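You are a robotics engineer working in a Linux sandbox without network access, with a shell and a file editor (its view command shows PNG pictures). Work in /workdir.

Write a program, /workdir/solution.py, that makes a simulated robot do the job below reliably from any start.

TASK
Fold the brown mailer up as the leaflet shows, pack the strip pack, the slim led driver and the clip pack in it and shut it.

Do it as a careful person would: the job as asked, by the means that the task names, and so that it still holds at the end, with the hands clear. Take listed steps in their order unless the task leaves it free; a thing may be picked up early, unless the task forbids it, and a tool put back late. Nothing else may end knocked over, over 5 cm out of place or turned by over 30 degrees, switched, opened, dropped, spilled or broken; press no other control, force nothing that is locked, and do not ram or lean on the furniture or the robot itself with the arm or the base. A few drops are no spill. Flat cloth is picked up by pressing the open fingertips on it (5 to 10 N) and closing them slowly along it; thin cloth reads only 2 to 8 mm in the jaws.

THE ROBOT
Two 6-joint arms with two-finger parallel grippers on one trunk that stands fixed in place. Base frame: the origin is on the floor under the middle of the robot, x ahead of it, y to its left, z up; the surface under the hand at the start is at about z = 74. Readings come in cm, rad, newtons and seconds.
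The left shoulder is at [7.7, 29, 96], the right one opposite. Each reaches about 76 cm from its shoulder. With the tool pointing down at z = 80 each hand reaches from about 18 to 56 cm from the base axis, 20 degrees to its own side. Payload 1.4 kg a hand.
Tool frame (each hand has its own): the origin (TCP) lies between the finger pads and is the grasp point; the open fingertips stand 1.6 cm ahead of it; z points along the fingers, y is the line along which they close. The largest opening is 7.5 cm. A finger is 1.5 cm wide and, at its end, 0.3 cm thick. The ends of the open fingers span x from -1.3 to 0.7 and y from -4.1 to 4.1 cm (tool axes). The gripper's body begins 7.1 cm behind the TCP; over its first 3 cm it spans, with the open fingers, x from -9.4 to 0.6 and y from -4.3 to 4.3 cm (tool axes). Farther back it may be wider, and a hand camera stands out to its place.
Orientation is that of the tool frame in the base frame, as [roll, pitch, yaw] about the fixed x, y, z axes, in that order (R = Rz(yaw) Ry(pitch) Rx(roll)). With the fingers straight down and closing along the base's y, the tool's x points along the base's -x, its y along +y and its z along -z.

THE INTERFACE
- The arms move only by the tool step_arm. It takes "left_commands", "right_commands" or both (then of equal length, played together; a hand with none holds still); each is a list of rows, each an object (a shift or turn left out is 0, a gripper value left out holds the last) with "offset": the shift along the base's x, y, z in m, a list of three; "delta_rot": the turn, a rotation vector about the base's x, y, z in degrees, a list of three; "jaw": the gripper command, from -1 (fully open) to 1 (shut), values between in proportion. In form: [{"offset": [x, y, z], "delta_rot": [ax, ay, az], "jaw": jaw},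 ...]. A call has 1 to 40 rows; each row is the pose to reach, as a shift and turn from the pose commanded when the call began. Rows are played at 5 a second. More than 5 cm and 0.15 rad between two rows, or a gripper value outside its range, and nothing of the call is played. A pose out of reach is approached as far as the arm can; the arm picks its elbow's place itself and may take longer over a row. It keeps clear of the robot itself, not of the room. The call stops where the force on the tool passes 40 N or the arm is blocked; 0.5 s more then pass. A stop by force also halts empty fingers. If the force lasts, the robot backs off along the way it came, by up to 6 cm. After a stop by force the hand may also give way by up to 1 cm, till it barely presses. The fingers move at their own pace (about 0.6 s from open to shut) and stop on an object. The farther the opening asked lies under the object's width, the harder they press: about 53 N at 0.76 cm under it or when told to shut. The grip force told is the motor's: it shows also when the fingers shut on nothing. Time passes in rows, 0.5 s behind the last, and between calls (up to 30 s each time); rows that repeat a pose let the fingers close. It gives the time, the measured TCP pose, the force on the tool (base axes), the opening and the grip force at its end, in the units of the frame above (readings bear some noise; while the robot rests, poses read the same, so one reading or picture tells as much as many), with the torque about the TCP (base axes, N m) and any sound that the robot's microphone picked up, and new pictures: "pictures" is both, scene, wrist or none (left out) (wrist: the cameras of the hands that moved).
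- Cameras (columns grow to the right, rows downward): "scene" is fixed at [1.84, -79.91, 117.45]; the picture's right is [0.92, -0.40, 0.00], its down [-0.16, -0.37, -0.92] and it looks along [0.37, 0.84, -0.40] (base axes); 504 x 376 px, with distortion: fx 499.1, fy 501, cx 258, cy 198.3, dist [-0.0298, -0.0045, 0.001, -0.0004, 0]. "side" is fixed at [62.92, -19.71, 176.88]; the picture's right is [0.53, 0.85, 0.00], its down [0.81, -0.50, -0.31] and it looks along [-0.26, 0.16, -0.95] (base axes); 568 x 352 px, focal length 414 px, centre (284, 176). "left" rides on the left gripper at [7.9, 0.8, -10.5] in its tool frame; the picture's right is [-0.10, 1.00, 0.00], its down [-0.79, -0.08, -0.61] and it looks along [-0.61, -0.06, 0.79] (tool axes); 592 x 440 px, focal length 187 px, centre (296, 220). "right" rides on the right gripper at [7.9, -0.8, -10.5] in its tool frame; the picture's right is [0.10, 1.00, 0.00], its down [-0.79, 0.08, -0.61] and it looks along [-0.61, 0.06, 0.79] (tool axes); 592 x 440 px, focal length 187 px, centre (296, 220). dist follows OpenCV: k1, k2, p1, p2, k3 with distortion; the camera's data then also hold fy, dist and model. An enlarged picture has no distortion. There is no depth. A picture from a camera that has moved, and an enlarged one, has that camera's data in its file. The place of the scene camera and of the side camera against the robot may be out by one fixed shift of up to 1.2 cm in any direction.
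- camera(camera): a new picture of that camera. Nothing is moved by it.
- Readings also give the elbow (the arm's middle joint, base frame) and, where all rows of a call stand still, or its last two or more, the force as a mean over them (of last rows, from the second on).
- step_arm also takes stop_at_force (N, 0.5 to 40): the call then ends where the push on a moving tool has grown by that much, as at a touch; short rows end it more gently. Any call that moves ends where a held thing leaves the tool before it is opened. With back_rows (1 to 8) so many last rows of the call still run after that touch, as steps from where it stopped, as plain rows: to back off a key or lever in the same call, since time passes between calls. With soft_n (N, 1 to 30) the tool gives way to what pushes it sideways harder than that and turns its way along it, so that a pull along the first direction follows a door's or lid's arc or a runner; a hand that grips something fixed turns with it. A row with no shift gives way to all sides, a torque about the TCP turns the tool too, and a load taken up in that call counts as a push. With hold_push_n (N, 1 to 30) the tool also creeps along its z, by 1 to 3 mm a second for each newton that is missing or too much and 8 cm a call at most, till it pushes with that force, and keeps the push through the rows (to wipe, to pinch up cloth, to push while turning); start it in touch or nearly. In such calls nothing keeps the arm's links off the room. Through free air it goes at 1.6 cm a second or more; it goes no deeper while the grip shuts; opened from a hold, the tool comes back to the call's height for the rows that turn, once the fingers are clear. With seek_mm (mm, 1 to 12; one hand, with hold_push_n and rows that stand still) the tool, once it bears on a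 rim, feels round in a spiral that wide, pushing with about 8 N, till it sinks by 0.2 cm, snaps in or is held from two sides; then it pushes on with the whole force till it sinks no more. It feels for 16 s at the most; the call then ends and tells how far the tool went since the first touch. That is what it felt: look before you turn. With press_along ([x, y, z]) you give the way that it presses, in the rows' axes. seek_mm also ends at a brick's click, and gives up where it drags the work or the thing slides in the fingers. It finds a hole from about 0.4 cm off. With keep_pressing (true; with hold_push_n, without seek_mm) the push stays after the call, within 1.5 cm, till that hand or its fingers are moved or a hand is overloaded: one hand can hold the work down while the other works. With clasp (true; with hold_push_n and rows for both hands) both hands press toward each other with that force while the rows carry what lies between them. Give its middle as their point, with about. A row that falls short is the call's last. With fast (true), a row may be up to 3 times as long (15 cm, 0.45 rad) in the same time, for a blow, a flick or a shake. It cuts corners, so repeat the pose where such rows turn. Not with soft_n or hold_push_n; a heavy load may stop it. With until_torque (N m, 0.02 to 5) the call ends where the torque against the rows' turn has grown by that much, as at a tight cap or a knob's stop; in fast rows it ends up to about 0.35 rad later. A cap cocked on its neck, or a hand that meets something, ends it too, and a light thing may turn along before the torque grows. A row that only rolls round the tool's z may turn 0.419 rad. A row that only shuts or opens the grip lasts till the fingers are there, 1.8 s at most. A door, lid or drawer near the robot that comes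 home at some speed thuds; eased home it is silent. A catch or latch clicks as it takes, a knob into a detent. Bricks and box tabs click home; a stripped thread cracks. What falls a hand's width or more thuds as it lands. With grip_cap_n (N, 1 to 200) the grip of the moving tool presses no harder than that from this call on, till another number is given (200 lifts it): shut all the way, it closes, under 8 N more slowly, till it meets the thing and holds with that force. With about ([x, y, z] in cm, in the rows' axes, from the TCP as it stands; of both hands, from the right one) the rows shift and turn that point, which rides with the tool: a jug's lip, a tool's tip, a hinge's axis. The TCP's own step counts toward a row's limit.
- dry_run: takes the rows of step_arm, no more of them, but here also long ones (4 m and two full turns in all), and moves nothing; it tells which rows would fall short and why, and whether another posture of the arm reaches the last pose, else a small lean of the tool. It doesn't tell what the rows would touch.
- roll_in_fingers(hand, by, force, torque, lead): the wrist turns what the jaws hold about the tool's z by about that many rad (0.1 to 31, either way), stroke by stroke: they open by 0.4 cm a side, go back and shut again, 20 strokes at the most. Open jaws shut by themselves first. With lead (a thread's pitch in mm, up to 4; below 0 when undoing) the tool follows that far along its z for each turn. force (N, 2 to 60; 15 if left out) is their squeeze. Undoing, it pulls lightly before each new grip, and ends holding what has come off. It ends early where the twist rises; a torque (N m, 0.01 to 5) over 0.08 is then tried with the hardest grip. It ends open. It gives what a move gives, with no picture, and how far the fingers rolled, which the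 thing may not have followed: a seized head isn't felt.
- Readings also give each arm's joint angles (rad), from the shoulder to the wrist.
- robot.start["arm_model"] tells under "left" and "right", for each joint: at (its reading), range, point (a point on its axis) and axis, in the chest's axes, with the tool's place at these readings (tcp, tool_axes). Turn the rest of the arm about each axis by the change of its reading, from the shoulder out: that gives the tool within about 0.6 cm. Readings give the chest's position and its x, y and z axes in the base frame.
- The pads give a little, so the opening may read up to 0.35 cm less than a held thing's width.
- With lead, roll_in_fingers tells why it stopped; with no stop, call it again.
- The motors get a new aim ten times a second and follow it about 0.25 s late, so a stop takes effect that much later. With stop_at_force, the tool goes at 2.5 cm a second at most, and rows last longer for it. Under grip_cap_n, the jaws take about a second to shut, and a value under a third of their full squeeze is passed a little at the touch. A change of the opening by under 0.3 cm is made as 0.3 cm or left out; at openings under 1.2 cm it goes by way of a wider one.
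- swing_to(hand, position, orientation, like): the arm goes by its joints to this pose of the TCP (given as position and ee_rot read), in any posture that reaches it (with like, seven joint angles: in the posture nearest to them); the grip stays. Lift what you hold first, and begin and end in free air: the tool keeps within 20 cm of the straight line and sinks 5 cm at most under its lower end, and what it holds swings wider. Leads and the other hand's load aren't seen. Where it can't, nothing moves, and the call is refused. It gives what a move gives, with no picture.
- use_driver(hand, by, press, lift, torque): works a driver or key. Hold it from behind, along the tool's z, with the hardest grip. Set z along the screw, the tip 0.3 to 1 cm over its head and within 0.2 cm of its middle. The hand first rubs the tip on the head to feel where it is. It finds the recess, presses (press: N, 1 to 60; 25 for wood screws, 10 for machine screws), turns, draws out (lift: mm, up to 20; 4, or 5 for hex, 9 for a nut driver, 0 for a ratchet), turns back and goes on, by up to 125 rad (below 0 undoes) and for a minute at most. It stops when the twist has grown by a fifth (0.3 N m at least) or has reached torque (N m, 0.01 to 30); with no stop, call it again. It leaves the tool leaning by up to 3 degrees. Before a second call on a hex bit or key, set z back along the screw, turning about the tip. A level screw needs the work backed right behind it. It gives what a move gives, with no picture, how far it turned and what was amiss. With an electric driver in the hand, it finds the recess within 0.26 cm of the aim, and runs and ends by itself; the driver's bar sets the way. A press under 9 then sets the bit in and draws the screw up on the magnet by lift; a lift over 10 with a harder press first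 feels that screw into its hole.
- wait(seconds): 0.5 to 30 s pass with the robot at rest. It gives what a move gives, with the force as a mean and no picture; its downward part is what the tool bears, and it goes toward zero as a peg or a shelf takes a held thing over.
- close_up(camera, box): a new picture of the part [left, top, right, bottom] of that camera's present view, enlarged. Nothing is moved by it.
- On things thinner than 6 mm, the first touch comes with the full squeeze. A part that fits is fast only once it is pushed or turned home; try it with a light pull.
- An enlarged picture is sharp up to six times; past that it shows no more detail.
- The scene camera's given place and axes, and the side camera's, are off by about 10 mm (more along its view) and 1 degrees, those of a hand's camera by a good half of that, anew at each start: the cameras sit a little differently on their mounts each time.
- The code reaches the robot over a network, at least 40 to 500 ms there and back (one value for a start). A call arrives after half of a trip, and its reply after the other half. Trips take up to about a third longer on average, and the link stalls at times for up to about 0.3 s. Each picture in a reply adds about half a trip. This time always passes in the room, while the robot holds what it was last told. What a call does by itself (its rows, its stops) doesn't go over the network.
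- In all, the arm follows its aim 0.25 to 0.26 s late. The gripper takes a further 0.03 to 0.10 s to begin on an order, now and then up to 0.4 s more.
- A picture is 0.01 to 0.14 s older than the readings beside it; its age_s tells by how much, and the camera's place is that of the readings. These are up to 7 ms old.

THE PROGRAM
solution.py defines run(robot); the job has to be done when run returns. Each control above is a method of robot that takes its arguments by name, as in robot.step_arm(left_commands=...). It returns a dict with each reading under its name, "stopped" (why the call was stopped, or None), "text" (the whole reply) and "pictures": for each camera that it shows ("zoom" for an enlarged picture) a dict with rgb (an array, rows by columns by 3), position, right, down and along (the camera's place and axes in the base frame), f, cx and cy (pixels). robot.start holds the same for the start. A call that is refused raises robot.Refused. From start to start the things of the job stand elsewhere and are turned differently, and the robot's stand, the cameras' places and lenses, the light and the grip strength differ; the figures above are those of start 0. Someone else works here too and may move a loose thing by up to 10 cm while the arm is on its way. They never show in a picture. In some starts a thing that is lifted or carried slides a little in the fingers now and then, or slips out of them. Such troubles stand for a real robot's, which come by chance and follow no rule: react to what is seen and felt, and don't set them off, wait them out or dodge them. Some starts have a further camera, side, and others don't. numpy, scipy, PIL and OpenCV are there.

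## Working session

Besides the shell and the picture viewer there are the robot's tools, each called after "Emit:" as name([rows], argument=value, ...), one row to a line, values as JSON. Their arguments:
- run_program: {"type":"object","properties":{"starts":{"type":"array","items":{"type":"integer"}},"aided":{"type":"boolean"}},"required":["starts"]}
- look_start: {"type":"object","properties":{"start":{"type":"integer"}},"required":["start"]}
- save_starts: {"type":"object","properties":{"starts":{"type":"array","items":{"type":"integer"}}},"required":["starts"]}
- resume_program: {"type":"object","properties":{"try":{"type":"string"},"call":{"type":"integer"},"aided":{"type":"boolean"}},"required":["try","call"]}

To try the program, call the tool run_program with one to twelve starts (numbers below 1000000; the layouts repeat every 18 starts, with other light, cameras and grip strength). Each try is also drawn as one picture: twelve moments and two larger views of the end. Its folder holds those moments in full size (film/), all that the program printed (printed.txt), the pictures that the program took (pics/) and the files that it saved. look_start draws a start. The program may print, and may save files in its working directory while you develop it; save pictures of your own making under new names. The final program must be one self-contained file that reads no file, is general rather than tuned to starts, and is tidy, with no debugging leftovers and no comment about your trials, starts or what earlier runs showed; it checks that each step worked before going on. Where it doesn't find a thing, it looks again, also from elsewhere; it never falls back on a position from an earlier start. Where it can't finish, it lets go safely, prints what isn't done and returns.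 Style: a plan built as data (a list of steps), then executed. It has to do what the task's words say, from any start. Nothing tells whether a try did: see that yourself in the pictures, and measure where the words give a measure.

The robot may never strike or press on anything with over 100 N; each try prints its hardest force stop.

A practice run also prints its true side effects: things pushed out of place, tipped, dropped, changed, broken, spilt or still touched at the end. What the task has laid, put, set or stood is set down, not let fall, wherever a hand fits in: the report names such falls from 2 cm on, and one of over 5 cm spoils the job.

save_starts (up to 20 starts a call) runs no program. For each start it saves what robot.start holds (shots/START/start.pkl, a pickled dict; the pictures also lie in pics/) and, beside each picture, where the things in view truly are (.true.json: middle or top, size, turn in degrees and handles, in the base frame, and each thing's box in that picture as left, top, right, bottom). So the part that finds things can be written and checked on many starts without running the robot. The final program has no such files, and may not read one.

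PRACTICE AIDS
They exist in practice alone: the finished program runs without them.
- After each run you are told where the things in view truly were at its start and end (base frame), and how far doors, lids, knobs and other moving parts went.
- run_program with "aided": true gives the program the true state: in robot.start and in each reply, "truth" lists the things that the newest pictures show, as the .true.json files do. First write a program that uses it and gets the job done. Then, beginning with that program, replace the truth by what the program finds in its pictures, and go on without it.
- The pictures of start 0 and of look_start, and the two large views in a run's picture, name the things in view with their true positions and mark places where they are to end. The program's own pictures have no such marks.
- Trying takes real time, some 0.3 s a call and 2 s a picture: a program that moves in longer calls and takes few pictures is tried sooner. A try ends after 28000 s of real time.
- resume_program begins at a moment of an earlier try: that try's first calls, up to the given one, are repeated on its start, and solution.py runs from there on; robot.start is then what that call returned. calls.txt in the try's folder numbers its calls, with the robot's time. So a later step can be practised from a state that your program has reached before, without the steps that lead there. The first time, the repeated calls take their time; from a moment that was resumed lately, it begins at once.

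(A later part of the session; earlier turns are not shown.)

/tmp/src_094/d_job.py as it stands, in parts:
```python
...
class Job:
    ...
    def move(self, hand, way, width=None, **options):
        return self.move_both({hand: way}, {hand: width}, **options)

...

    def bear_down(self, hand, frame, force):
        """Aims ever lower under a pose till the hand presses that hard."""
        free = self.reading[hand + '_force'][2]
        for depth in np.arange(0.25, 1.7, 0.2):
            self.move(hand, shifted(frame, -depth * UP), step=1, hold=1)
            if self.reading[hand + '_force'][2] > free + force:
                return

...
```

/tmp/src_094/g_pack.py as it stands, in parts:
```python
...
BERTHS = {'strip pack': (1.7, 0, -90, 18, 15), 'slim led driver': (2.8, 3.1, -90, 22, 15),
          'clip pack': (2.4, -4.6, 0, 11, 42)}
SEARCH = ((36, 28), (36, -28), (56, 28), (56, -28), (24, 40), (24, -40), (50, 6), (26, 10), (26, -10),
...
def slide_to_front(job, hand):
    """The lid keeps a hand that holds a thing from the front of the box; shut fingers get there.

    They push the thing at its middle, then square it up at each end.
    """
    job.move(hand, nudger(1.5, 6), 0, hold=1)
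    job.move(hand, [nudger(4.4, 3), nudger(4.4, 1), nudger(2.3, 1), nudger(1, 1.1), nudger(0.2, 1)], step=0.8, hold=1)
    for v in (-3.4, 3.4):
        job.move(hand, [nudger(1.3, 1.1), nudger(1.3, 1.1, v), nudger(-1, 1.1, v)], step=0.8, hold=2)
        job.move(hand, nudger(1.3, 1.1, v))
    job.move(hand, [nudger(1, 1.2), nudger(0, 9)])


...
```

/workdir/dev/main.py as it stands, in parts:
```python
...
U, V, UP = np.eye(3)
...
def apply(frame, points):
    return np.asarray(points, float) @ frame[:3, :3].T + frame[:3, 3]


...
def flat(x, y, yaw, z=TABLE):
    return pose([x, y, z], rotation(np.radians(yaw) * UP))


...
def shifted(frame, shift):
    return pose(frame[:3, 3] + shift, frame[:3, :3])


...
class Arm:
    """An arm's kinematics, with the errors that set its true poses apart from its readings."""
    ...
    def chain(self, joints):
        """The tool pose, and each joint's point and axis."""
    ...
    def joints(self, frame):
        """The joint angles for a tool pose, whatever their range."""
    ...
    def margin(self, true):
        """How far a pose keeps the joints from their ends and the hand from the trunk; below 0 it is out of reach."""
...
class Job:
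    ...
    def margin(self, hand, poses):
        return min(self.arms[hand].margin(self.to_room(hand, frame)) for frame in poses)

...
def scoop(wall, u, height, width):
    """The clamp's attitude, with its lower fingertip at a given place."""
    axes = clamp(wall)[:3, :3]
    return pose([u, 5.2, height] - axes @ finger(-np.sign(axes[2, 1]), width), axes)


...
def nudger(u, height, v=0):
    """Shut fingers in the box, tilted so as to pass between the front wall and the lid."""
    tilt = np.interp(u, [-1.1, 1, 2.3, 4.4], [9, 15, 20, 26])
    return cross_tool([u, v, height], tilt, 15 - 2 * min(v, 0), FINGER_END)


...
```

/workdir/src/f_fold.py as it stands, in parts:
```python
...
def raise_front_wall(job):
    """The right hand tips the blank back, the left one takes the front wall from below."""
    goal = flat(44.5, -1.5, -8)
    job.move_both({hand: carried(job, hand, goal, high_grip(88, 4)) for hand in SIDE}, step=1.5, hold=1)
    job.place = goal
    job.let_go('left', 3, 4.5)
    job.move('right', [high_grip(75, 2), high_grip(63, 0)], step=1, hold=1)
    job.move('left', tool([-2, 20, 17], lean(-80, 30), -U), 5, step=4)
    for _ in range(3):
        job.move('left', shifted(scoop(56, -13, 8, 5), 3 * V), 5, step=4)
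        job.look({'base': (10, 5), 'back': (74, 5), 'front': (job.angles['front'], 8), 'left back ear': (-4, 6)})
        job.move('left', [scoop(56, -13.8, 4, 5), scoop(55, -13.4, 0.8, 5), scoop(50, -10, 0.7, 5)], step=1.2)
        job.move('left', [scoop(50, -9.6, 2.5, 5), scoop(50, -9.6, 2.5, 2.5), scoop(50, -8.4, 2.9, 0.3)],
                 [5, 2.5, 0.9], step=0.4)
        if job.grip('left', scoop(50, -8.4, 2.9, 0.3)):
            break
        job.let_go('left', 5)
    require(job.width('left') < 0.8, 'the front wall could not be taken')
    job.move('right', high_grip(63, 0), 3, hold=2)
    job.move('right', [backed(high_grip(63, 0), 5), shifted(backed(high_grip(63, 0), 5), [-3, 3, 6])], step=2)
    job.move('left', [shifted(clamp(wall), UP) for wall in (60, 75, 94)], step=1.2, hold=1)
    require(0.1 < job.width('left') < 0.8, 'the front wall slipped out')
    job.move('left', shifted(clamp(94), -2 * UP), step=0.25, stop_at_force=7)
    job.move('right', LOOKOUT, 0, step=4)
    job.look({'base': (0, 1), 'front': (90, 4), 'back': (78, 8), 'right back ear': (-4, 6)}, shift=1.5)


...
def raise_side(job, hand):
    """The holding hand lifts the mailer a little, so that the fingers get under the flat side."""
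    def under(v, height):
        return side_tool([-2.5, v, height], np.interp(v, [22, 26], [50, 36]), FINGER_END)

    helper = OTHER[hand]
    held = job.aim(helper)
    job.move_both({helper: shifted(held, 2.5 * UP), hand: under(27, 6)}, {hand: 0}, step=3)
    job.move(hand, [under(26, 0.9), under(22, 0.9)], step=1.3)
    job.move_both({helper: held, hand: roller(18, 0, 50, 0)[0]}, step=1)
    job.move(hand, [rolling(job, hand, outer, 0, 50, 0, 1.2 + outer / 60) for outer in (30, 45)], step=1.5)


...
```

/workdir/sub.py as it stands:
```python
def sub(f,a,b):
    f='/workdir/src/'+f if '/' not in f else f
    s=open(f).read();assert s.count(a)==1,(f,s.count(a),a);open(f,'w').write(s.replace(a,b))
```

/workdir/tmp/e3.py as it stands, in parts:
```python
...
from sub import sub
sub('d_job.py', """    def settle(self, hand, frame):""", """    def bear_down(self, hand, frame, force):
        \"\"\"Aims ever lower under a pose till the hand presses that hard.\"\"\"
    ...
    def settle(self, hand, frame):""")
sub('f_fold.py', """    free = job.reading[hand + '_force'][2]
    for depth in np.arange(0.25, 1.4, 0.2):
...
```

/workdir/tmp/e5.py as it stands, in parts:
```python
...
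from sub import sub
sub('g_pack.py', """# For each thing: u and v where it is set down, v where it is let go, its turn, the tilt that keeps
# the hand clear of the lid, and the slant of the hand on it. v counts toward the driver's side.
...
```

```bash
cd /workdir && cat src/a_geometry.py src/d_setup.py; grep -h "raise_front_wall:11[78][0-9] L\[-[89]\.\|raise_front_wall:11[78][0-9] L\[-10" runs/09[37]_*/log.txt | grep "w[45]\.[90]" | cut -c1-150
```

```text
"""Folds a roll-end mailer from its flat blank, packs three things in it and shuts it.

Lengths are in cm and angles in degrees, joint angles and rotation vectors in rad. A pose is a
4 x 4 matrix. The mailer's frame lies on the table under the middle of its floor, with u toward
the lid, v to the left and z up. Poses and forces of the hands are written in that frame as for
the left hand, and are mirrored for the right one.
"""
import re
from contextlib import suppress
from itertools import combinations_with_replacement, compress, islice, product

import cv2
import numpy as np
from scipy.optimize import least_squares
from scipy.spatial.transform import Rotation

TABLE = 74.0
TRUNK = np.array([14, 41, 86])  # the front upper corner of the slab that bears the arms
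SIDE = {'left': 1, 'right': -1}
OTHER = {'left': 'right', 'right': 'left'}
U, V, UP = np.eye(3)


class Trouble(Exception):
    """A step did not work."""


# ---------------------------------------------------------------------------------- geometry

def sin(degrees):
    return np.sin(np.radians(degrees))


def cos(degrees):
    return np.cos(np.radians(degrees))


def unit(vector):
    return np.asarray(vector, float) / np.linalg.norm(vector)


def rotation(vector):
    return cv2.Rodrigues(np.asarray(vector, float))[0]


def rotation_vector(matrix):
    return Rotation.from_matrix(matrix).as_rotvec()


def pose(position=(0, 0, 0), axes=np.eye(3)):
    result = np.eye(4)
    result[:3, :3], result[:3, 3] = axes, position
    return result


def inverse(frame):
    return pose(-frame[:3, :3].T @ frame[:3, 3], frame[:3, :3].T)


def apply(frame, points):
    return np.asarray(points, float) @ frame[:3, :3].T + frame[:3, 3]


def hinge(point, axis, degrees):
    turn = rotation(np.radians(degrees) * np.asarray(axis, float))
    return pose(point - turn @ point, turn)


def twist(six):
    return pose(six[:3], rotation(six[3:6]))


def flat(x, y, yaw, z=TABLE):
    return pose([x, y, z], rotation(np.radians(yaw) * UP))


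def yaw_of(frame):
    return np.degrees(np.arctan2(frame[1, 0], frame[0, 0]))


def shifted(frame, shift):
    return pose(frame[:3, 3] + shift, frame[:3, :3])


def backed(frame, distance):
    """The pose that lies back along the fingers."""
    return frame @ pose([0, 0, -distance])


def blend(first, last, share):
    turn = rotation(share * rotation_vector(last[:3, :3] @ first[:3, :3].T))
    return pose(first[:3, 3] + share * (last[:3, 3] - first[:3, 3]), turn @ first[:3, :3])


def mirrored(hand, frame):
    mirror = np.diag([1, SIDE[hand], 1, 1])
    return mirror @ frame @ mirror


def heading(azimuth):
    return np.array([cos(azimuth), sin(azimuth), 0])


def lean(azimuth, tilt):
    """The direction that is tilted from straight down toward an azimuth."""
    return sin(tilt) * heading(azimuth) - cos(tilt) * UP


FINGER_END = (0.08, 0, 1.6)
TCP = (0, 0, 0)
# The outer corners of a hand's camera, of its fingers' rail and of its wrist.
HULL = np.array([(x, sign * y, z) for sign in (-1, 1) for x, y, z in (
    (9.6, 2, -13.3), (9.6, 2, -10.6), (-9.4, 4.4, -6.4), (0.6, 4.4, -6.4), (-8, 4, -19), (-0.8, 4, -19))])


def hand_gap(frame, width, points):
    """The least distance between a hand that is opened so wide and the points."""
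    points = apply(inverse(frame), points)
    points[:, 1] = np.abs(points[:, 1])
    blocks = [((-9.4, 0, -20), (0.6, 4.4, -6.4)), ((0, 0, -13.3), (9.6, 2, -10.6))]
    blocks += [((x, width / 2, back), (0.6, width / 2 + thick, front)) for x, thick, back, front in (
        (-1.2, 0.4, 0.6, 1.6), (-2.7, 0.65, -1, 0.6), (-5.2, 1.8, -3.6, -1), (-9.4, 2.5, -6.4, -3.6))]
    return min(np.linalg.norm(points - np.clip(points, *block), axis=1).min(initial=9) for block in blocks)


def tool(point, along, camera_side, part=FINGER_END):
    """The tool pose that has the given part of the tool at the point."""
    z = unit(along)
    x = unit(camera_side - (camera_side @ z) * z)
    axes = np.stack([x, np.cross(z, x), z], 1)
    return pose(point - axes @ part, axes)


# -------------------------------------------------------------------------------------- arms

class Arm:
    """An arm's kinematics, with the errors that set its true poses apart from its readings."""

    LOW = np.array([-2.583, -1.535, 0.035, -1.535, 0.035, -2.059])
    HIGH = np.array([3.019, 2.059, 3.054, 1.535, 3.106, 2.059])
    SQUARE = np.array([0, 0, np.pi / 2, 0, np.pi / 2, 0])
    STIFFNESS = np.array([33000, 34000, 32000, 1500, 1400, 1050])  # N cm per rad
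    # Spread of the errors: the arm's foot (6), its joints (6), its camera's mount (6).
    SPREAD = np.r_[1.5, 1, 0.6, [0.012] * 3, [0.015] * 3, [0.06] * 3, 0.6, 0.6, 0.9, [0.012] * 3]

    def __init__(self, hand, mount):
        self.sign = sign = SIDE[hand]
        self.points = np.array([[x, 30 * sign, z] for x, z in (
            (6, 92), (8, 96), (8, 122.4), (32.5, 128.4), (39.9, 128.4), (43.43, 128.4))])
        self.axes = np.array([-sign * UP, V, V, V, sign * UP, -sign * U])
        self.stretched = tool([56.53, 30 * sign, 124], U, -UP, TCP)
        self.given_mount = mount
        self.set_errors(np.zeros(18))

    def set_errors(self, errors):
        self.errors = errors
        self.foot = pose(self.points[0]) @ twist(errors[:6]) @ pose(-self.points[0])
        self.mount = self.given_mount @ twist(errors[12:])

    def chain(self, joints):
        """The tool pose, and each joint's point and axis."""
        frame, points, axes = np.eye(4), [], []
        for point, axis, turn in zip(self.points, self.axes, joints - self.SQUARE):
            points.append(apply(frame, point))
            axes.append(frame[:3, :3] @ axis)
            frame = frame @ hinge(point, axis, np.degrees(turn))
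        return frame @ self.stretched, np.array(points), np.array(axes)

    def joints(self, frame):
        """The joint angles for a tool pose, whatever their range."""
        x, z = frame[:3, 0], frame[:3, 2]
        wrist = frame[:3, 3] - 16.63 * z - 4.4 * x - [6, 30 * self.sign, 96]
        azimuth = np.arctan2(wrist[1], wrist[0])
        out = heading(np.degrees(azimuth))
        yaw = np.arcsin(np.clip(z @ np.cross(UP, out), -1, 1))
        pitch = (np.arctan2(-z[2], z @ out) + 1.5) % (2 * np.pi) - 1.5
        reach, height = wrist @ out - 2 - 7.4 * np.cos(pitch), wrist[2] + 7.4 * np.sin(pitch)
        upper, fore, span = 26.4, np.hypot(24.5, 6), np.hypot(reach, height)
        if not 3 < span < upper + fore:
            raise Trouble('a place is out of reach')
        shoulder = np.arctan2(reach, height) - np.arccos(
            (upper ** 2 + span ** 2 - fore ** 2) / (2 * upper * span))
        elbow = np.pi + np.arctan2(6, 24.5) - np.arccos(
            (upper ** 2 + fore ** 2 - span ** 2) / (2 * upper * fore))
        unrolled = -np.sin(pitch) * out - np.cos(pitch) * UP
        roll = np.arctan2(np.cross(unrolled, x) @ z, unrolled @ x)
        return np.array([-self.sign * azimuth, shoulder, elbow, pitch - shoulder - elbow + np.pi / 2,
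                         np.pi / 2 + self.sign * yaw, -self.sign * roll])

    def true_at(self, joints):
        return self.foot @ self.chain(joints + self.errors[6:12])[0]

    def true(self, read):
        return self.true_at(self.joints(read))

    def joints_for(self, true):
        return self.joints(inverse(self.foot) @ true) - self.errors[6:12]

    def told(self, true):
        return self.chain(self.joints_for(true))[0]

    def margin(self, true):
        """How far a pose keeps the joints from their ends and the hand from the trunk; below 0 it is out of reach."""
        try:
            joints = self.joints_for(true)
        except Trouble:
            return -1.0
        off_trunk = np.linalg.norm(np.maximum(np.abs(apply(self.chain(joints)[0], HULL)) - TRUNK, 0), axis=1).min()
        return min(*(joints - self.LOW), *(self.HIGH - joints), (off_trunk - 1.5) / 10)

    def sprung(self, frame, force, part):
        """The aim at which the soft joints make a part of the tool exert a force at this pose."""
        joints = self.joints(frame)
        _, points, axes = self.chain(joints)
        torques = np.cross(axes, apply(frame, part) - points) @ force
        return self.chain(joints + torques / self.STIFFNESS)[0]

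    def between(self, first, last, share):
        """A pose on the straight way; wide turns follow the joints so as to stay in their range."""
        result = blend(first, last, share)
        if np.linalg.norm(rotation_vector(last[:3, :3] @ first[:3, :3].T)) > 0.5:
            joints = (1 - share) * self.joints(first) + share * self.joints(last)
            result[:3, :3] = self.chain(joints)[0][:3, :3]
        return result


# ---------------------------------------------------------- finding the blank, calibrating

# From the middle of the blank: ahead, outward, up; azimuth and tilt of the fingers; roll.
CALIBRATION_POSES = ((0, 14, 16, 0, 10, 0), (6, 12, 9, -50, 35, 60), (-2, 17, 7, -80, 40, -50),
                     (8, 14, 14, -20, 25, -60), (2, 13, 8, -10, 5, 60), (10, 17, 11, -60, 45, 10),
                     (0, 10, 6, -40, 20, -10))


def look_for_blank(job):
    for x, y in ((34, 14), (42, 22), (30, 26)):
        job.travel({hand: mirrored(hand, tool([x, y, TABLE + 22], -UP, -U)) for hand in SIDE},
                   dict.fromkeys(SIDE, OPEN), step=4, hold=1)
        job.place, score = find_blank([job.view(hand) for hand in SIDE])
        if score > 0.45:
            return
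    raise Trouble('the blank was not found')


def typical(samples, near=0.008):
    """The sample that most others lie near to."""
    return min(samples, key=lambda one: sum(min(np.abs(one - other).max(), near) for other in samples))


def solve_errors(job, cameras, fingertips):
    """Fits both arms' errors and the blank's place to the camera poses and fingertips that were seen."""
    start = job.place

    def misses(state):
        job.place = start @ flat(*state[36:], 0)
        for arm, errors in zip(job.arms.values(), state[:36].reshape(2, 18)):
            arm.set_errors(errors)
        views = []
        for arm, joints, camera, weight in cameras:
            error = inverse(job.place @ camera) @ arm.true_at(joints) @ arm.mount
            views.append(weight @ np.r_[error[:3, 3], rotation_vector(error[:3, :3])])
        return views

    def costs(state):
        terms = [miss / (1 + miss @ miss / 40) ** 0.25 for miss in misses(state)]
        for hand, rays in fingertips.items():
            corners = np.add(FINGER_CORNER, job.width(hand) / 2 * V) * [[1, -1, 1], [1, 1, 1]]
            tips = apply(inverse(job.arms[hand].mount), corners)
            terms.append((tips[:, :2] / tips[:, 2:] - typical(rays)).ravel() / 0.0006)
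        return np.concatenate(terms + [state / np.r_[Arm.SPREAD, Arm.SPREAD, 10, 10, 30]])

    first = np.concatenate([arm.errors for arm in job.arms.values()] + [np.zeros(3)])
    return np.linalg.norm(np.reshape(misses(least_squares(costs, first, max_nfev=8).x), (-1, 6)), axis=1)


def calibrate(job):
    """Views of the flat blank from many postures tell where hands and cameras truly are."""
    for _ in range(3):
        look_for_blank(job)
        middle = flat(np.clip(job.place[0, 3], 33, 40), job.place[1, 3] / 2, 0)
        cameras, fingertips = [], {}
        for u, v, z, azimuth, tilt, roll in CALIBRATION_POSES:
            axes = hinge(np.zeros(3), heading(azimuth - 90), tilt) @ flat(0, 0, roll, 0) @ tool(UP, -UP, -U)
            job.travel({hand: middle @ mirrored(hand, pose([u, v, z], axes[:3, :3])) for hand in SIDE}, step=4, hold=2)
            for hand, arm in job.arms.items():
                view = job.view(hand)
                fit = Fit([view], job.place, job.angles, dict.fromkeys(PANELS, 0.01), 0.001, (1.5, 0.07))
                if fit.matches > 100 and fit.support > 0.6:
                    doubt = np.linalg.inv(fit.information[-6:, -6:]) + np.diag(np.repeat([0.05, 0.003], 3) ** 2)
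                    cameras.append((arm, arm.joints(job.read(hand)), inverse(job.place) @ fit.cameras[0],
                                    np.linalg.cholesky(np.linalg.inv(doubt)).T))
                tips = find_fingertips(view, job.true(hand), job.width(hand))
                if tips is not None:
                    fingertips.setdefault(hand, []).append((tips - view.centre) / view.focus)
            misses = solve_errors(job, cameras, fingertips)
        if np.sum(misses < 8) >= 12:
            return
    raise Trouble('the views of the blank did not agree')


#153 255s raise_front_wall:1178 L[-8.3 5.4 2.1] lag[-0.2 0.2 -0.3] F[-1 1 1] w5.03 
#164 261s raise_front_wall:1178 L[-8.4 5.1 2.2] lag[-0.4 -0.1 -0.1] F[-3 1 3] w4.99 box[0.3 0.0 -0.1] 
#203 320s raise_front_wall:1178 L[-8.4 5.2 2.1] lag[-0.3 -0.0 -0.2] F[-1 1 2] w5.00 
#121 197s raise_front_wall:1178 L[-8.4 5.4 2.0] lag[-0.3 0.2 -0.3] F[-2 1 2] w5.00 
#157 281s raise_front_wall:1178 L[-8.5 5.3 1.9] lag[-0.4 0.1 -0.4] F[-2 2 4] w5.02 
#159 307s raise_front_wall:1178 L[-8.2 5.2 2.2] lag[-0.1 -0.0 -0.1] F[-2 1 2] w5.02 
#137 227s raise_front_wall:1178 L[-8.5 5.3 1.9] lag[-0.4 0.1 -0.4] F[-3 0 2] w5.02 box[0.4 0.1 -0.4] 
#134 211s raise_front_wall:1178 L[-8.3 5.2 2.2] lag[-0.2 0.0 -0.1] F[-0 -1 2] w4.99 
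#124 204s raise_front_wall:1178 L[-8.3 5.3 2.1] lag[-0.2 0.1 -0.2] F[-1 1 2] w5.00 box[0.3 0.0 -0.1] 
#185 312s raise_front_wall:1178 L[-8.5 5.2 2.1] lag[-0.4 0.0 -0.2] F[-1 -0 2] w5.00 
#140 249s raise_front_wall:1180 L[-8.3 5.5 2.1] lag[-0.3 0.3 -0.2] F[-2 0 2] w5.02 
#107 170s raise_front_wall:1180 L[-8.3 5.3 2.2] lag[-0.2 0.1 -0.1] F[-2 2 3] w5.00 box[0.3 -0.1 0.0] 
#156 261s raise_front_wall:1178 L[-10.9 8.2 9.4] lag[-0.0 0.0 0.0] F[0 1 2] w5.02 box[0.2 0.3 0.0] 
#159 264s raise_front_wall:1180 L[-8.4 5.4 2.1] lag[-0.4 0.2 -0.2] F[-3 1 3] w5.02 
#106 186s raise_front_wall:1180 L[-8.4 5.3 2.0] lag[-0.3 0.1 -0.3] F[-2 1 2] w5.01 
#165 249s raise_front_wall:1180 L[-8.4 5.3 2.1] lag[-0.3 0.1 -0.2] F[-4 1 2] w5.02 
#168 332s raise_front_wall:1180 L[-9.1 5.1 1.9] lag[0.0 0.0 0.0] F[-5 4 9] w4.99 
#119 228s raise_front_wall:1180 L[-8.3 5.3 2.2] lag[-0.2 0.1 -0.1] F[-1 1 2] w5.02 
#166 285s raise_front_wall:1180 L[-10.9 5.3 2.0] lag[0.0 0.0 0.0] F[-1 0 2] w5.01 
#148 263s raise_front_wall:1180 L[-8.3 5.3 2.2] lag[-0.2 0.1 -0.2] F[-1 0 2] w5.01 
#119 213s raise_front_wall:1180 L[-8.3 5.2 2.2] lag[-0.2 -0.0 -0.1] F[-2 0 2] w5.00 box[0.3 -0.1 -0.3] 
```

View /workdir/runs/097_start48/film.png

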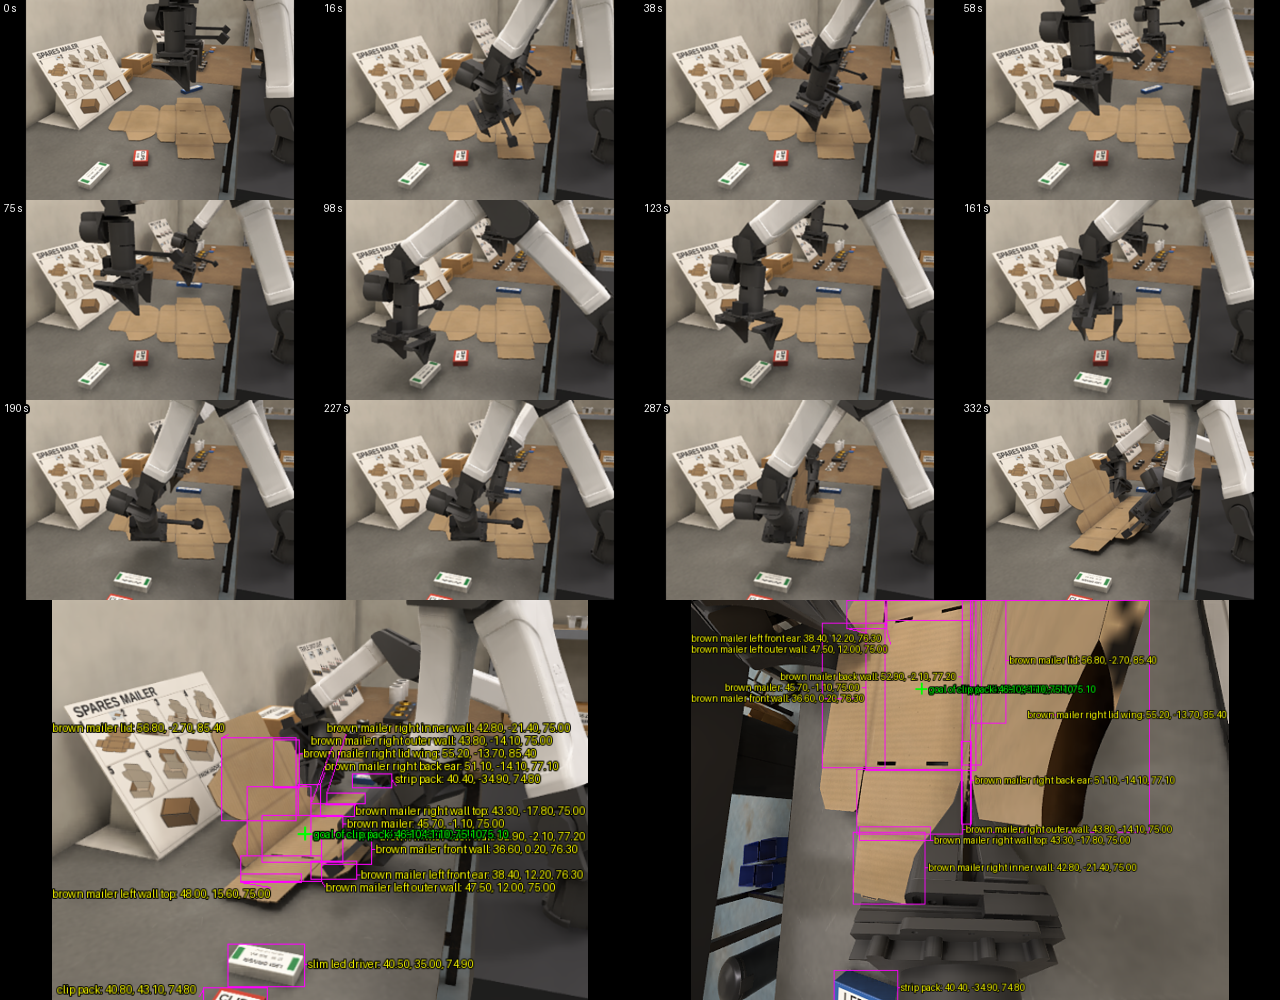

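```bash
cd /workdir && cat > tmp/t30.py <<'P'
import sys;sys.path.insert(0,'/workdir/dev')
from main import *
arm=Arm('left',np.eye(4));place=flat(45,-1.2,-8)
def low(frame,width):
    blocks = [((-9.4, 0, -20), (0.6, 4.4, -6.4)), ((0, 0, -13.3), (9.6, 2, -10.6))]
    blocks += [((x, width / 2, back), (0.6, width / 2 + thick, front)) for x, thick, back, front in ((-1.2, 0.4, 0.6, 1.6), (-2.7, 0.65, -1, 0.6), (-5.2, 1.8, -3.6, -1), (-9.4, 2.5, -6.4, -3.6))]
    return [round(min(apply(frame,[x,s*y,z])[2] for x in (a[0],b[0]) for y in (a[1],b[1]) for z in (a[2],b[2]) for s in (1,-1)),2) for a,b in blocks]
if __name__=='__main__':
  for f in [scoop(56, -13.8, 4, 5), scoop(55, -13.4, 0.8, 5), scoop(50, -10, 0.7, 5),scoop(54,-10,.8,5)]:
    print(low(f,5),arm.margin(place@f),arm.joints(place@f).round(2),f[:3,2].round(2),f[:3,0].round(2),f[:3,1].round(2), apply(f,[-9.4,-5,-5.5]).round(2),apply(f,[-9.4,5,-5.5]).round(2))
    print(arm.chain(arm.joints(place@f))[1].round(1).tolist())
P
python3 tmp/t30.py
```

```text
[np.float64(8.27), np.float64(8.46), np.float64(3.54), np.float64(4.1), np.float64(4.57), np.float64(5.98)] 0.40988604980521304 [ 0.72  0.25  2.64 -0.53  1.37 -1.09] [ 0.47 -0.54 -0.7 ] [ 0.3   0.84 -0.45] [0.83 0.   0.56] [-22.09   1.12  11.82] [-13.8    1.12  17.41]
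[[6.0, 30.0, 92.0], [7.5, 28.7, 96.0], [12.3, 24.4, 121.6], [21.2, 16.5, 99.3], [25.2, 13.1, 94.1], [26.5, 10.9, 91.6]]
[np.float64(4.97), np.float64(5.22), np.float64(0.34), np.float64(0.88), np.float64(1.32), np.float64(2.71)] 0.39871515122761636 [ 0.72  0.43  2.66 -0.74  1.38 -1.09] [ 0.48 -0.54 -0.69] [ 0.31  0.84 -0.45] [0.82 0.   0.57] [-21.82   1.12   8.47] [-13.63   1.12  14.21]
[[6.0, 30.0, 92.0], [7.5, 28.7, 96.0], [15.7, 21.5, 120.0], [21.3, 16.5, 95.9], [25.3, 13.1, 90.8], [26.7, 10.9, 88.3]]
[np.float64(4.4), np.float64(4.89), np.float64(0.23), np.float64(0.71), np.float64(1.0), np.float64(2.22)] 0.45963177199267236 [ 0.68  0.51  2.59 -0.82  1.38 -1.16] [ 0.54 -0.54 -0.64] [ 0.35  0.84 -0.42] [0.77 0.   0.64] [-19.06   1.12   7.61] [-11.4    1.12  14.04]
[[6.0, 30.0, 92.0], [7.6, 28.7, 96.0], [17.6, 20.6, 119.0], [22.9, 16.3, 94.7], [27.3, 12.8, 89.9], [28.9, 10.6, 87.6]]
[np.float64(4.88), np.float64(5.18), np.float64(0.34), np.float64(0.87), np.float64(1.28), np.float64(2.63)] 0.5095650502433919 [ 0.66  0.48  2.54 -0.68  1.34 -1.14] [ 0.49 -0.54 -0.68] [ 0.32  0.84 -0.44] [0.81 0.   0.59] [-18.56   1.12   8.32] [-10.47   1.12  14.2 ]
[[6.0, 30.0, 92.0], [7.6, 28.8, 96.0], [17.2, 21.3, 119.4], [24.2, 15.9, 95.8], [28.4, 12.6, 90.6], [29.8, 10.5, 88.2]]
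```

```bash
cd /workdir && grep -h "raise_side" runs/097_*/log.txt | grep -v LOOK | grep "\[-2\.[0-9] 2[12]\.[0-9] [01]\.[0-9]\]" | cut -c1-150; ./F 097_start47 "raise the front" "centre the" 200 | tail -22; ./F 097_start45 "raise the back" "crease the" 170 | grep -v "pry_ear\|bear_down" | head -60
```

```text
#206 387s raise_side:1290 R[-2.3 22.3 0.4] lag[0.2 0.3 -0.5] F[1 3 2] w0.00 box[-0.3 1.0 -0.2] Router=2 base=2
#241 441s raise_side:1290 L[-2.5 22.4 0.6] lag[0.0 0.4 -0.3] F[-2 2 3] w0.00 box[-0.2 -0.8 -0.3] Louter=2 base=2
#176 304s raise_side:1290 R[-2.4 22.3 0.7] lag[0.1 0.3 -0.2] F[-1 2 3] w0.00 box[-0.1 0.6 -0.5] Router=2
#210 348s raise_side:1290 L[-2.4 22.6 0.6] lag[0.1 0.6 -0.3] F[1 3 0] w0.00 box[-0.2 -0.7 -0.2] Louter=2 base=2
#225 392s raise_side:1290 R[-2.2 22.3 0.6] lag[0.3 0.3 -0.3] F[0 2 2] w0.00 box[-0.1 0.5 -0.1] 
#260 440s raise_side:1290 L[-2.3 22.5 0.7] lag[0.2 0.5 -0.2] F[-1 2 1] w0.00 box[-0.4 -1.0 -0.7] Louter=2 base=2
#173 325s raise_side:1290 R[-2.3 22.4 0.6] lag[0.2 0.4 -0.3] F[-0 2 1] w0.00 box[-0.2 0.9 0.0] Router=2 base=2
#208 377s raise_side:1290 L[-2.3 22.4 0.6] lag[0.2 0.4 -0.3] F[0 1 2] w0.00 box[-0.2 -0.7 -0.0] Louter=2 base=2
#236 388s raise_side:1290 R[-2.4 22.4 0.5] lag[0.1 0.4 -0.4] F[-1 3 2] w0.00 box[0.0 0.8 -0.3] Router=2 base=2
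#270 432s raise_side:1290 L[-2.3 22.4 0.6] lag[0.2 0.4 -0.3] F[-1 2 2] w0.00 box[-0.1 -0.8 -0.3] Louter=2 base=2
#184 369s raise_side:1290 R[-2.2 22.4 0.6] lag[0.3 0.4 -0.3] F[1 3 3] w0.00 box[0.1 0.7 -0.3] Router=2
#219 425s raise_side:1290 L[-2.4 22.4 0.6] lag[0.1 0.4 -0.3] F[-1 2 2] w0.00 box[-0.3 -1.0 -0.7] Louter=3 base=2
#215 402s raise_side:1290 R[-2.5 22.4 0.5] lag[0.0 0.4 -0.4] F[-1 3 1] w0.00 box[-0.2 0.8 0.1] Lfe=90 Router=2 Lbe=90 base=2
#250 456s raise_side:1290 L[-2.3 22.5 0.6] lag[0.2 0.5 -0.3] F[-0 4 2] w0.00 box[-0.3 -0.8 -0.3] Louter=2 base=2
#186 346s raise_side:1290 R[-2.4 22.6 0.5] lag[0.1 0.6 -0.4] F[-2 1 2] w0.00 box[-0.2 0.5 -0.1] 
#220 395s raise_side:1290 L[-2.6 22.5 0.6] lag[-0.1 0.5 -0.3] F[0 2 2] w0.00 box[-0.2 -0.6 -0.7] Louter=2 base=2
#160 238s raise_front_wall:1175 R[7.6 11.6 3.4] F[-5 -0 2] w0.23 back=72 Rbe=0 base=8
#161 242s raise_front_wall:1176 L[-1.8 20.0 17.0] lag[0.2 -0.0 0.0] F[4 1 -1] w5.02 
#162 246s raise_front_wall:1178 L[-11.1 8.2 9.3] F[2 -1 -1] w5.02 
  LOOK raise_front_wall:1179 0.2s err[0.05 0.02 0.06] base 8/8 back 72/72 front 1/1 Lbe -4/-3 
#165 249s raise_front_wall:1180 L[-8.4 5.3 2.1] lag[-0.3 0.1 -0.2] F[-4 1 2] w5.02 
   !! #166 step_arm ['stopped in row 11 (left hand): the held thing left the tool; the commanded pose is now the measured one']
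#167 253s raise_front_wall:1181 L[-7.8 5.1 3.5] lag[0.5 -0.1 0.5] F[-4 2 4] w0.87 box[0.6 -0.1 -0.5] front=28 back=73
#168 259s raise_front_wall:1183/grip:739 L[-7.8 5.1 3.4] lag[0.5 -0.1 0.5] F[-3 1 4] w0.87 box[0.6 -0.1 -0.5] 
#169 260s raise_front_wall:1183/grip:742 L[-7.9 5.1 3.4] lag[0.3 -0.1 0.4] F[-1 0 1] w1.25 box[0.6 -0.1 -0.5] front=23
#170 266s raise_front_wall:1183/grip:743 L[-7.8 4.9 3.5] lag[0.5 -0.3 0.5] F[0 0 2] w0.46 box[0.4 -0.0 -0.1] front=36 back=71
#171 268s raise_front_wall:1183/grip:742 L[-7.9 5.0 3.4] lag[0.4 -0.2 0.4] F[-0 0 1] w0.87 front=29 back=73
#172 274s raise_front_wall:1183/grip:743 L[-7.7 4.9 3.6] lag[0.5 -0.3 0.6] F[-0 0 0] w0.27 front=39 back=71
#173 275s raise_front_wall:1183/grip:742 L[-7.8 4.9 3.6] lag[0.5 -0.3 0.6] F[0 0 1] w0.61 front=31 back=74 base=10
#174 276s raise_front_wall:1183/grip:743 L[-7.7 4.9 3.7] lag[0.6 -0.3 0.7] F[1 -0 2] w0.23 box[-0.3 -0.1 0.6] front=37
#175 278s raise_front_wall:1187 R[7.5 11.5 3.5] F[-5 -0 2] w3.00 box[-0.3 -0.1 0.5] Rbe=-4
#176 280s raise_front_wall:1188 R[6.2 18.0 12.5] lag[-0.0 -0.1 -0.2] F[1 -1 -1] w3.00 box[-0.4 0.0 0.6] 
#177 282s raise_front_wall:1189 L[-5.3 4.8 4.1] lag[0.4 -0.4 0.1] F[-3 1 2] w0.23 box[0.4 -0.4 -0.7] front=84 base=8
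   !! #178 step_arm ["stopped in row 9 (left hand): the force on the tool changed by as much as was asked; the commanded pose now lies on the row's line, as far along as the tool got"]
#178 284s raise_front_wall:1191 L[-5.4 4.8 2.4] F[-0 0 2] w0.23 box[0.3 -0.3 -0.9] front=93 base=0
#179 289s raise_front_wall:1192 R[-7.1 14.9 20.8] lag[-0.1 -0.1 -0.2] F[3 -0 0] w0.00 box[0.4 -0.3 -0.9] 
  LOOK raise_front_wall:1193 0.2s err[0.08 -0.13 -0.20] base 0/0 front 92/93 back 73/73 Rbe -3/-4 
=== call 182, 290 s: centre the mailer
=== call 74, 116 s: raise the back wall
#75 120s take_back_ear:1089 L[9.2 17.0 4.6] lag[-0.1 0.2 0.1] F[-4 1 2] w3.02 R[7.9 3.1 10.1] F[-1 1 2] w0.00 
  LOOK still_in_place:1083 0.8s err[-0.02 -0.07 0.07] Lbe 0/0 
#78 124s take_back_ear:1092 R[8.0 3.2 0.8] lag[-0.0 0.2 0.1] F[0 -0 2] w0.00 
#87 142s take_back_ear:1098 L[9.4 16.9 4.3] F[3 -1 -0] w3.02 
  LOOK still_in_place:1083 0.4s err[0.03 0.05 0.03] Lbe 2/5 
#90 144s take_back_ear:1101 R[7.9 3.1 11.0] lag[-0.0 0.0 -0.2] F[1 0 -1] w0.00 
#91 145s take_back_ear:1104 L[9.5 18.1 6.1] lag[0.1 -0.0 -0.2] F[3 -2 -2] w3.02 
#92 146s take_back_ear:1089 L[9.3 16.9 4.5] F[2 -0 1] w3.02 R[8.0 3.0 10.1] F[1 1 1] w0.00 
  LOOK still_in_place:1083 0.4s err[0.01 0.00 0.00] Lbe 3/5 
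#95 149s take_back_ear:1092 R[8.0 3.1 0.8] F[-0 0 1] w0.00 
#103 166s take_back_ear:1098 L[9.3 16.9 4.3] lag[0.0 0.1 -0.2] F[3 -1 -2] w3.02 box[0.2 -0.3 -0.3] 
  LOOK still_in_place:1083 0.4s err[0.02 0.04 -0.08] Lbe 34/32 
#106 170s scoop_ear:1070 L[9.2 10.4 2.9] lag[-0.1 0.2 0.1] F[-4 2 2] w3.02 Lbe=41
#107 171s scoop_ear:1072 L[9.1 11.0 1.7] F[-4 3 1] w1.22 Lbe=38
#108 173s scoop_ear:1073/grip:739 L[9.1 10.9 1.7] F[1 -1 1] w0.20 Lbe=45
#109 174s take_back_ear:1101 R[8.0 3.0 11.1] F[-1 0 -1] w0.00 
#110 179s draw_blank_near:1111 L[6.4 33.7 1.9] lag[-0.1 -0.2 0.1] F[4 0 -2] w0.20 box[0.4 20.9 13.5] back=2
#111 180s draw_blank_near:1113 L[9.0 11.2 1.4] F[-3 1 2] w0.20 Lbe=33 back=0
#112 181s draw_blank_near:1114/let_go:748 L[9.0 11.2 1.5] F[3 0 -1] w2.49 
#113 182s draw_blank_near:1114/let_go:749 L[10.1 17.0 5.0] F[-1 1 -2] w2.52 
  LOOK draw_blank_near:1115 0.2s err[0.05 -0.02 -0.27] Lbe 30/32 
#116 185s take_back_ear:1089 L[9.2 16.8 4.4] F[4 0 -2] w3.02 R[8.2 2.9 10.2] lag[0.2 -0.1 0.2] F[-4 2 1] w0.00 
  LOOK still_in_place:1083 0.4s err[-0.03 0.01 -0.26] Lbe 34/32 
#119 188s take_back_ear:1092 R[7.9 3.0 0.8] F[1 -0 1] w0.00 
#124 196s scoop_ear:1070 L[9.1 10.3 2.9] lag[-0.2 0.0 0.1] F[-2 2 1] w3.02 Lbe=44
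#125 197s scoop_ear:1072 L[8.9 11.1 1.7] F[-4 1 1] w1.22 Lbe=37
#126 198s scoop_ear:1073/grip:739 L[9.0 10.9 1.7] F[4 0 0] w0.20 Lbe=44
#127 200s take_back_ear:1101 R[7.8 3.1 11.1] lag[-0.0 0.1 -0.2] F[-1 1 -3] w0.00 
#128 202s raise_back_wall:1127 R[-4.1 24.6 16.1] lag[0.2 0.1 0.1] F[2 -1 1] w2.99 
#129 206s raise_back_wall:1128 L[10.3 5.6 3.6] lag[-0.6 -0.1 0.1] F[0 -0 2] w0.20 box[2.7 -4.4 -9.9] Lbe=38 back=70
#130 213s raise_back_wall:1130 R[9.2 17.2 9.1] F[-5 -1 1] w2.99 box[-0.0 -0.7 4.0] 
  LOOK raise_back_wall:1132 0.2s err[-0.02 0.07 0.31] back 71/70 base 1/1 Lbe 40/38 
#133 215s raise_back_wall:1134 R[7.2 11.7 3.7] F[-0 -0 2] w2.99 
#134 216s raise_back_wall:1135/grip:739 R[7.2 11.6 3.6] F[-0 0 2] w0.20 
#135 218s raise_back_wall:1139 L[6.0 11.2 3.7] lag[0.1 0.0 0.2] F[-2 0 1] w3.02 Lbe=33
#136 219s raise_back_wall:1140 L[4.0 17.0 6.9] F[-0 -1 -2] w3.02 
#137 221s raise_back_wall:1141 R[5.6 11.6 3.9] lag[-0.2 -0.0 0.1] F[-2 -1 1] w0.20 box[-0.3 0.2 0.1] back=89
#138 226s raise_back_wall:1144 L[3.8 17.1 9.6] F[-0 -1 -2] w6.00 box[-0.3 0.2 0.1] 
  LOOK raise_back_wall:1145 0.2s err[-0.00 0.03 -0.25] back 90/89 base 0/1 Lbe 32/33 
#141 228s raise_back_wall:1146 L[3.8 11.6 4.1] lag[0.0 -0.0 0.3] F[-1 -0 2] w6.00 
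#142 230s raise_back_wall:1147 L[5.3 11.4 4.0] lag[0.0 -0.1 0.2] F[-2 -0 2] w3.02 Lbe=24
#143 231s raise_back_wall:1148/grip:739 L[5.9 11.5 4.0] lag[-0.0 -0.0 0.2] F[-1 -0 1] w0.20 Lbe=-0
=== call 144, 232 s: crease the back wall
```

```bash
cd /workdir && python3 - <<'P'
from sub import sub
sub('d_job.py','''    def bear_down(self''','''    def skim(self, hand, way):
        """Leads the fingers low over the table; a little higher if they catch on it."""
        for height in (0, 0.4, 0.8):
            if not self.move(hand, [shifted(frame, height * UP) for frame in way], step=1.2, stop_at_force=16):
                return

    def bear_down(self''')
sub('f_fold.py','''        job.move('left', [scoop(56, -13.8, 4, 5), scoop(55, -13.4, 0.8, 5), scoop(50, -10, 0.7, 5)], step=1.2)
''','''        job.move('left', scoop(56, -13.8, 4, 5), step=1.2)
        job.skim('left', [scoop(55, -13.5, 1.1, 5), scoop(50, -10.2, 1, 5)])
''')
sub('f_fold.py','''shifted(held, 2.5 * UP), hand: under(27, 6)}, {hand: 0}, step=3)
    job.move(hand, [under(26, 0.9), under(22, 0.9)], step=1.3)
''','''shifted(held, 2.8 * UP), hand: under(27, 6)}, {hand: 0}, step=3)
    job.skim(hand, [under(26, 1.2), under(22, 1.2)])
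''')
sub('g_pack.py','nudger(-1, 1.1, v)','nudger(-1.3, 1.1, v)')
sub('g_pack.py',"'clip pack': (2.4, -4.6","'clip pack': (2.6, -4.6")
P
python3 build.py; ./F 097_start49 "pack the strip" "pack the slim" 200 | grep -v "centre_box\|LOOK"
```

```text
=== call 250, 472 s: pack the strip pack
#255 478s pick:1538 R[-4.6 34.8 8.3] lag[-0.1 -0.2 0.1] F[-0 0 1] w7.49 
#257 480s pick:1542 R[-3.4 34.7 4.5] lag[-0.1 -0.3 0.1] F[-0 1 2] w5.59 st[35.1 -32.3 74.8 -180.0 0.0]
   !! #258 step_arm ["stopped in row 4 (right hand): the force on the tool changed by as much as was asked; the commanded pose now lies on the row's line, as far along as the tool got"]
#258 482s pick:1543 R[-2.6 34.6 1.6] F[3 3 4] w5.59 
#259 485s pick:1551/release:1558 R[-2.6 34.7 1.6] F[-0 0 2] w6.60 st[35.1 -31.8 74.8 -179.0 0.0]
#260 487s pick:1552 R[-5.2 34.8 13.0] lag[-0.1 -0.1 -0.3] F[1 -1 -2] w6.60 
#261 489s survey:1424 R[0.6 35.0 17.9] F[-5 -1 -1] w7.49 
#263 491s survey:1424 R[0.2 42.1 17.8] lag[-0.3 0.1 -0.2] F[1 2 -0] w7.49 
#265 493s survey:1424 R[-8.4 41.6 17.8] lag[0.0 -0.1 -0.2] F[3 0 1] w7.49 
#268 497s pick:1538 R[-8.6 31.4 8.2] lag[0.1 0.2 -0.0] F[-1 1 1] w7.49 
#270 499s pick:1542 R[-7.8 31.3 4.3] F[-1 1 1] w5.59 
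#271 502s pick:1543 R[-6.8 31.2 0.4] F[-0 0 1] w5.59 
#272 506s pick:1545 R[-6.7 31.3 0.4] F[-0 -0 0] w3.12g16 
#274 507s set_aside:1615 R[-6.8 31.2 3.1] lag[-0.1 -0.1 -0.3] F[0 -0 -3] w3.12g16 st[35.0 -31.7 77.4 -179.0 0.0]
#275 509s put_down:1563 R[-2.4 35.0 3.4] F[-2 -1 0] w3.12g17 st[39.5 -35.3 77.8 180.0 0.0]
#276 511s put_down:1565 R[-2.4 35.0 0.5] F[-1 1 4] w3.12g16 st[39.5 -35.4 74.8 180.0 0.0]
#277 514s put_down:1566/release:1558 R[-2.3 35.0 0.5] lag[-0.1 0.2 0.1] F[-1 -0 0] w4.10 
#278 515s put_down:1567 R[-3.0 34.9 11.1] lag[-0.2 -0.0 -0.3] F[-1 -1 -2] w4.10 
#279 517s survey:1424 R[0.6 34.9 18.0] F[-5 -1 -1] w7.49 
#285 524s pick:1538 R[-4.7 34.9 8.1] lag[-0.2 -0.1 -0.1] F[-1 1 2] w7.49 
#287 526s pick:1542 R[-3.5 35.0 4.3] F[0 -0 2] w5.59 
#288 528s pick:1543 R[-2.4 35.0 0.3] F[0 0 0] w5.59 
#289 532s pick:1545 R[-2.4 35.1 0.3] lag[-0.1 0.2 -0.1] F[-1 -0 0] w3.12g16 
#291 539s put_in:1635 R[-1.0 -0.0 9.1] F[-3 3 -0] w3.12g16 st[40.0 -0.5 83.6 -88.0 18.0]
#293 545s put_in:1639 R[1.5 0.2 1.2] lag[-0.1 0.2 0.0] F[-1 -0 3] w3.12g16 st[42.5 -0.7 75.6 -89.0 18.0]
#294 546s put_in:1641/release:1558 R[1.6 0.2 1.2] lag[-0.0 0.2 0.0] F[0 -1 2] w4.10 st[42.7 -0.6 75.1 -88.0 0.0]
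#295 548s put_in:1642 R[-0.9 0.2 8.9] lag[0.0 0.2 -0.2] F[3 -2 -0] w4.10 
#296 550s look_into_box:1651 R[-0.1 -4.0 10.0] F[-1 1 -0] w6.00 
#298 552s slide_to_front:1663 R[1.3 0.1 5.8] lag[-0.2 0.1 -0.2] F[3 -2 -2] w0.00 
#299 556s slide_to_front:1664 R[0.5 0.1 1.0] lag[0.3 0.1 0.0] F[-1 1 1] w0.00 box[-0.3 0.0 -0.2] st[39.6 -0.7 75.1 -91.0 0.0]
#300 560s slide_to_front:1666 R[-0.7 -3.3 1.1] lag[0.3 0.1 0.0] F[-3 2 1] w0.00 box[-0.3 0.1 -0.2] st[38.6 -0.8 75.1 -85.0 0.0]
#301 561s slide_to_front:1667 R[1.2 -3.2 1.1] lag[-0.1 0.2 -0.0] F[0 -1 1] w0.00 box[-0.3 0.1 -0.2] 
#302 564s slide_to_front:1666 R[-0.8 3.5 1.0] lag[0.2 0.1 -0.1] F[-0 0 -1] w0.00 box[-0.3 0.1 -0.2] st[38.2 -0.7 75.1 -88.0 0.0]
#303 566s slide_to_front:1667 R[1.2 3.5 1.1] F[2 -1 -0] w0.00 box[-0.3 0.1 -0.1] 
#304 568s slide_to_front:1668 R[-0.0 0.3 8.8] lag[-0.0 0.3 -0.2] F[-1 2 -2] w0.00 box[-0.3 0.1 -0.1] 
#305 572s pack:1681 R[-6.9 23.2 20.7] lag[0.1 0.2 -0.3] F[1 0 -1] w0.00 box[-0.3 0.1 -0.3] 
=== call 306, 573 s: pack the slim led driver
```

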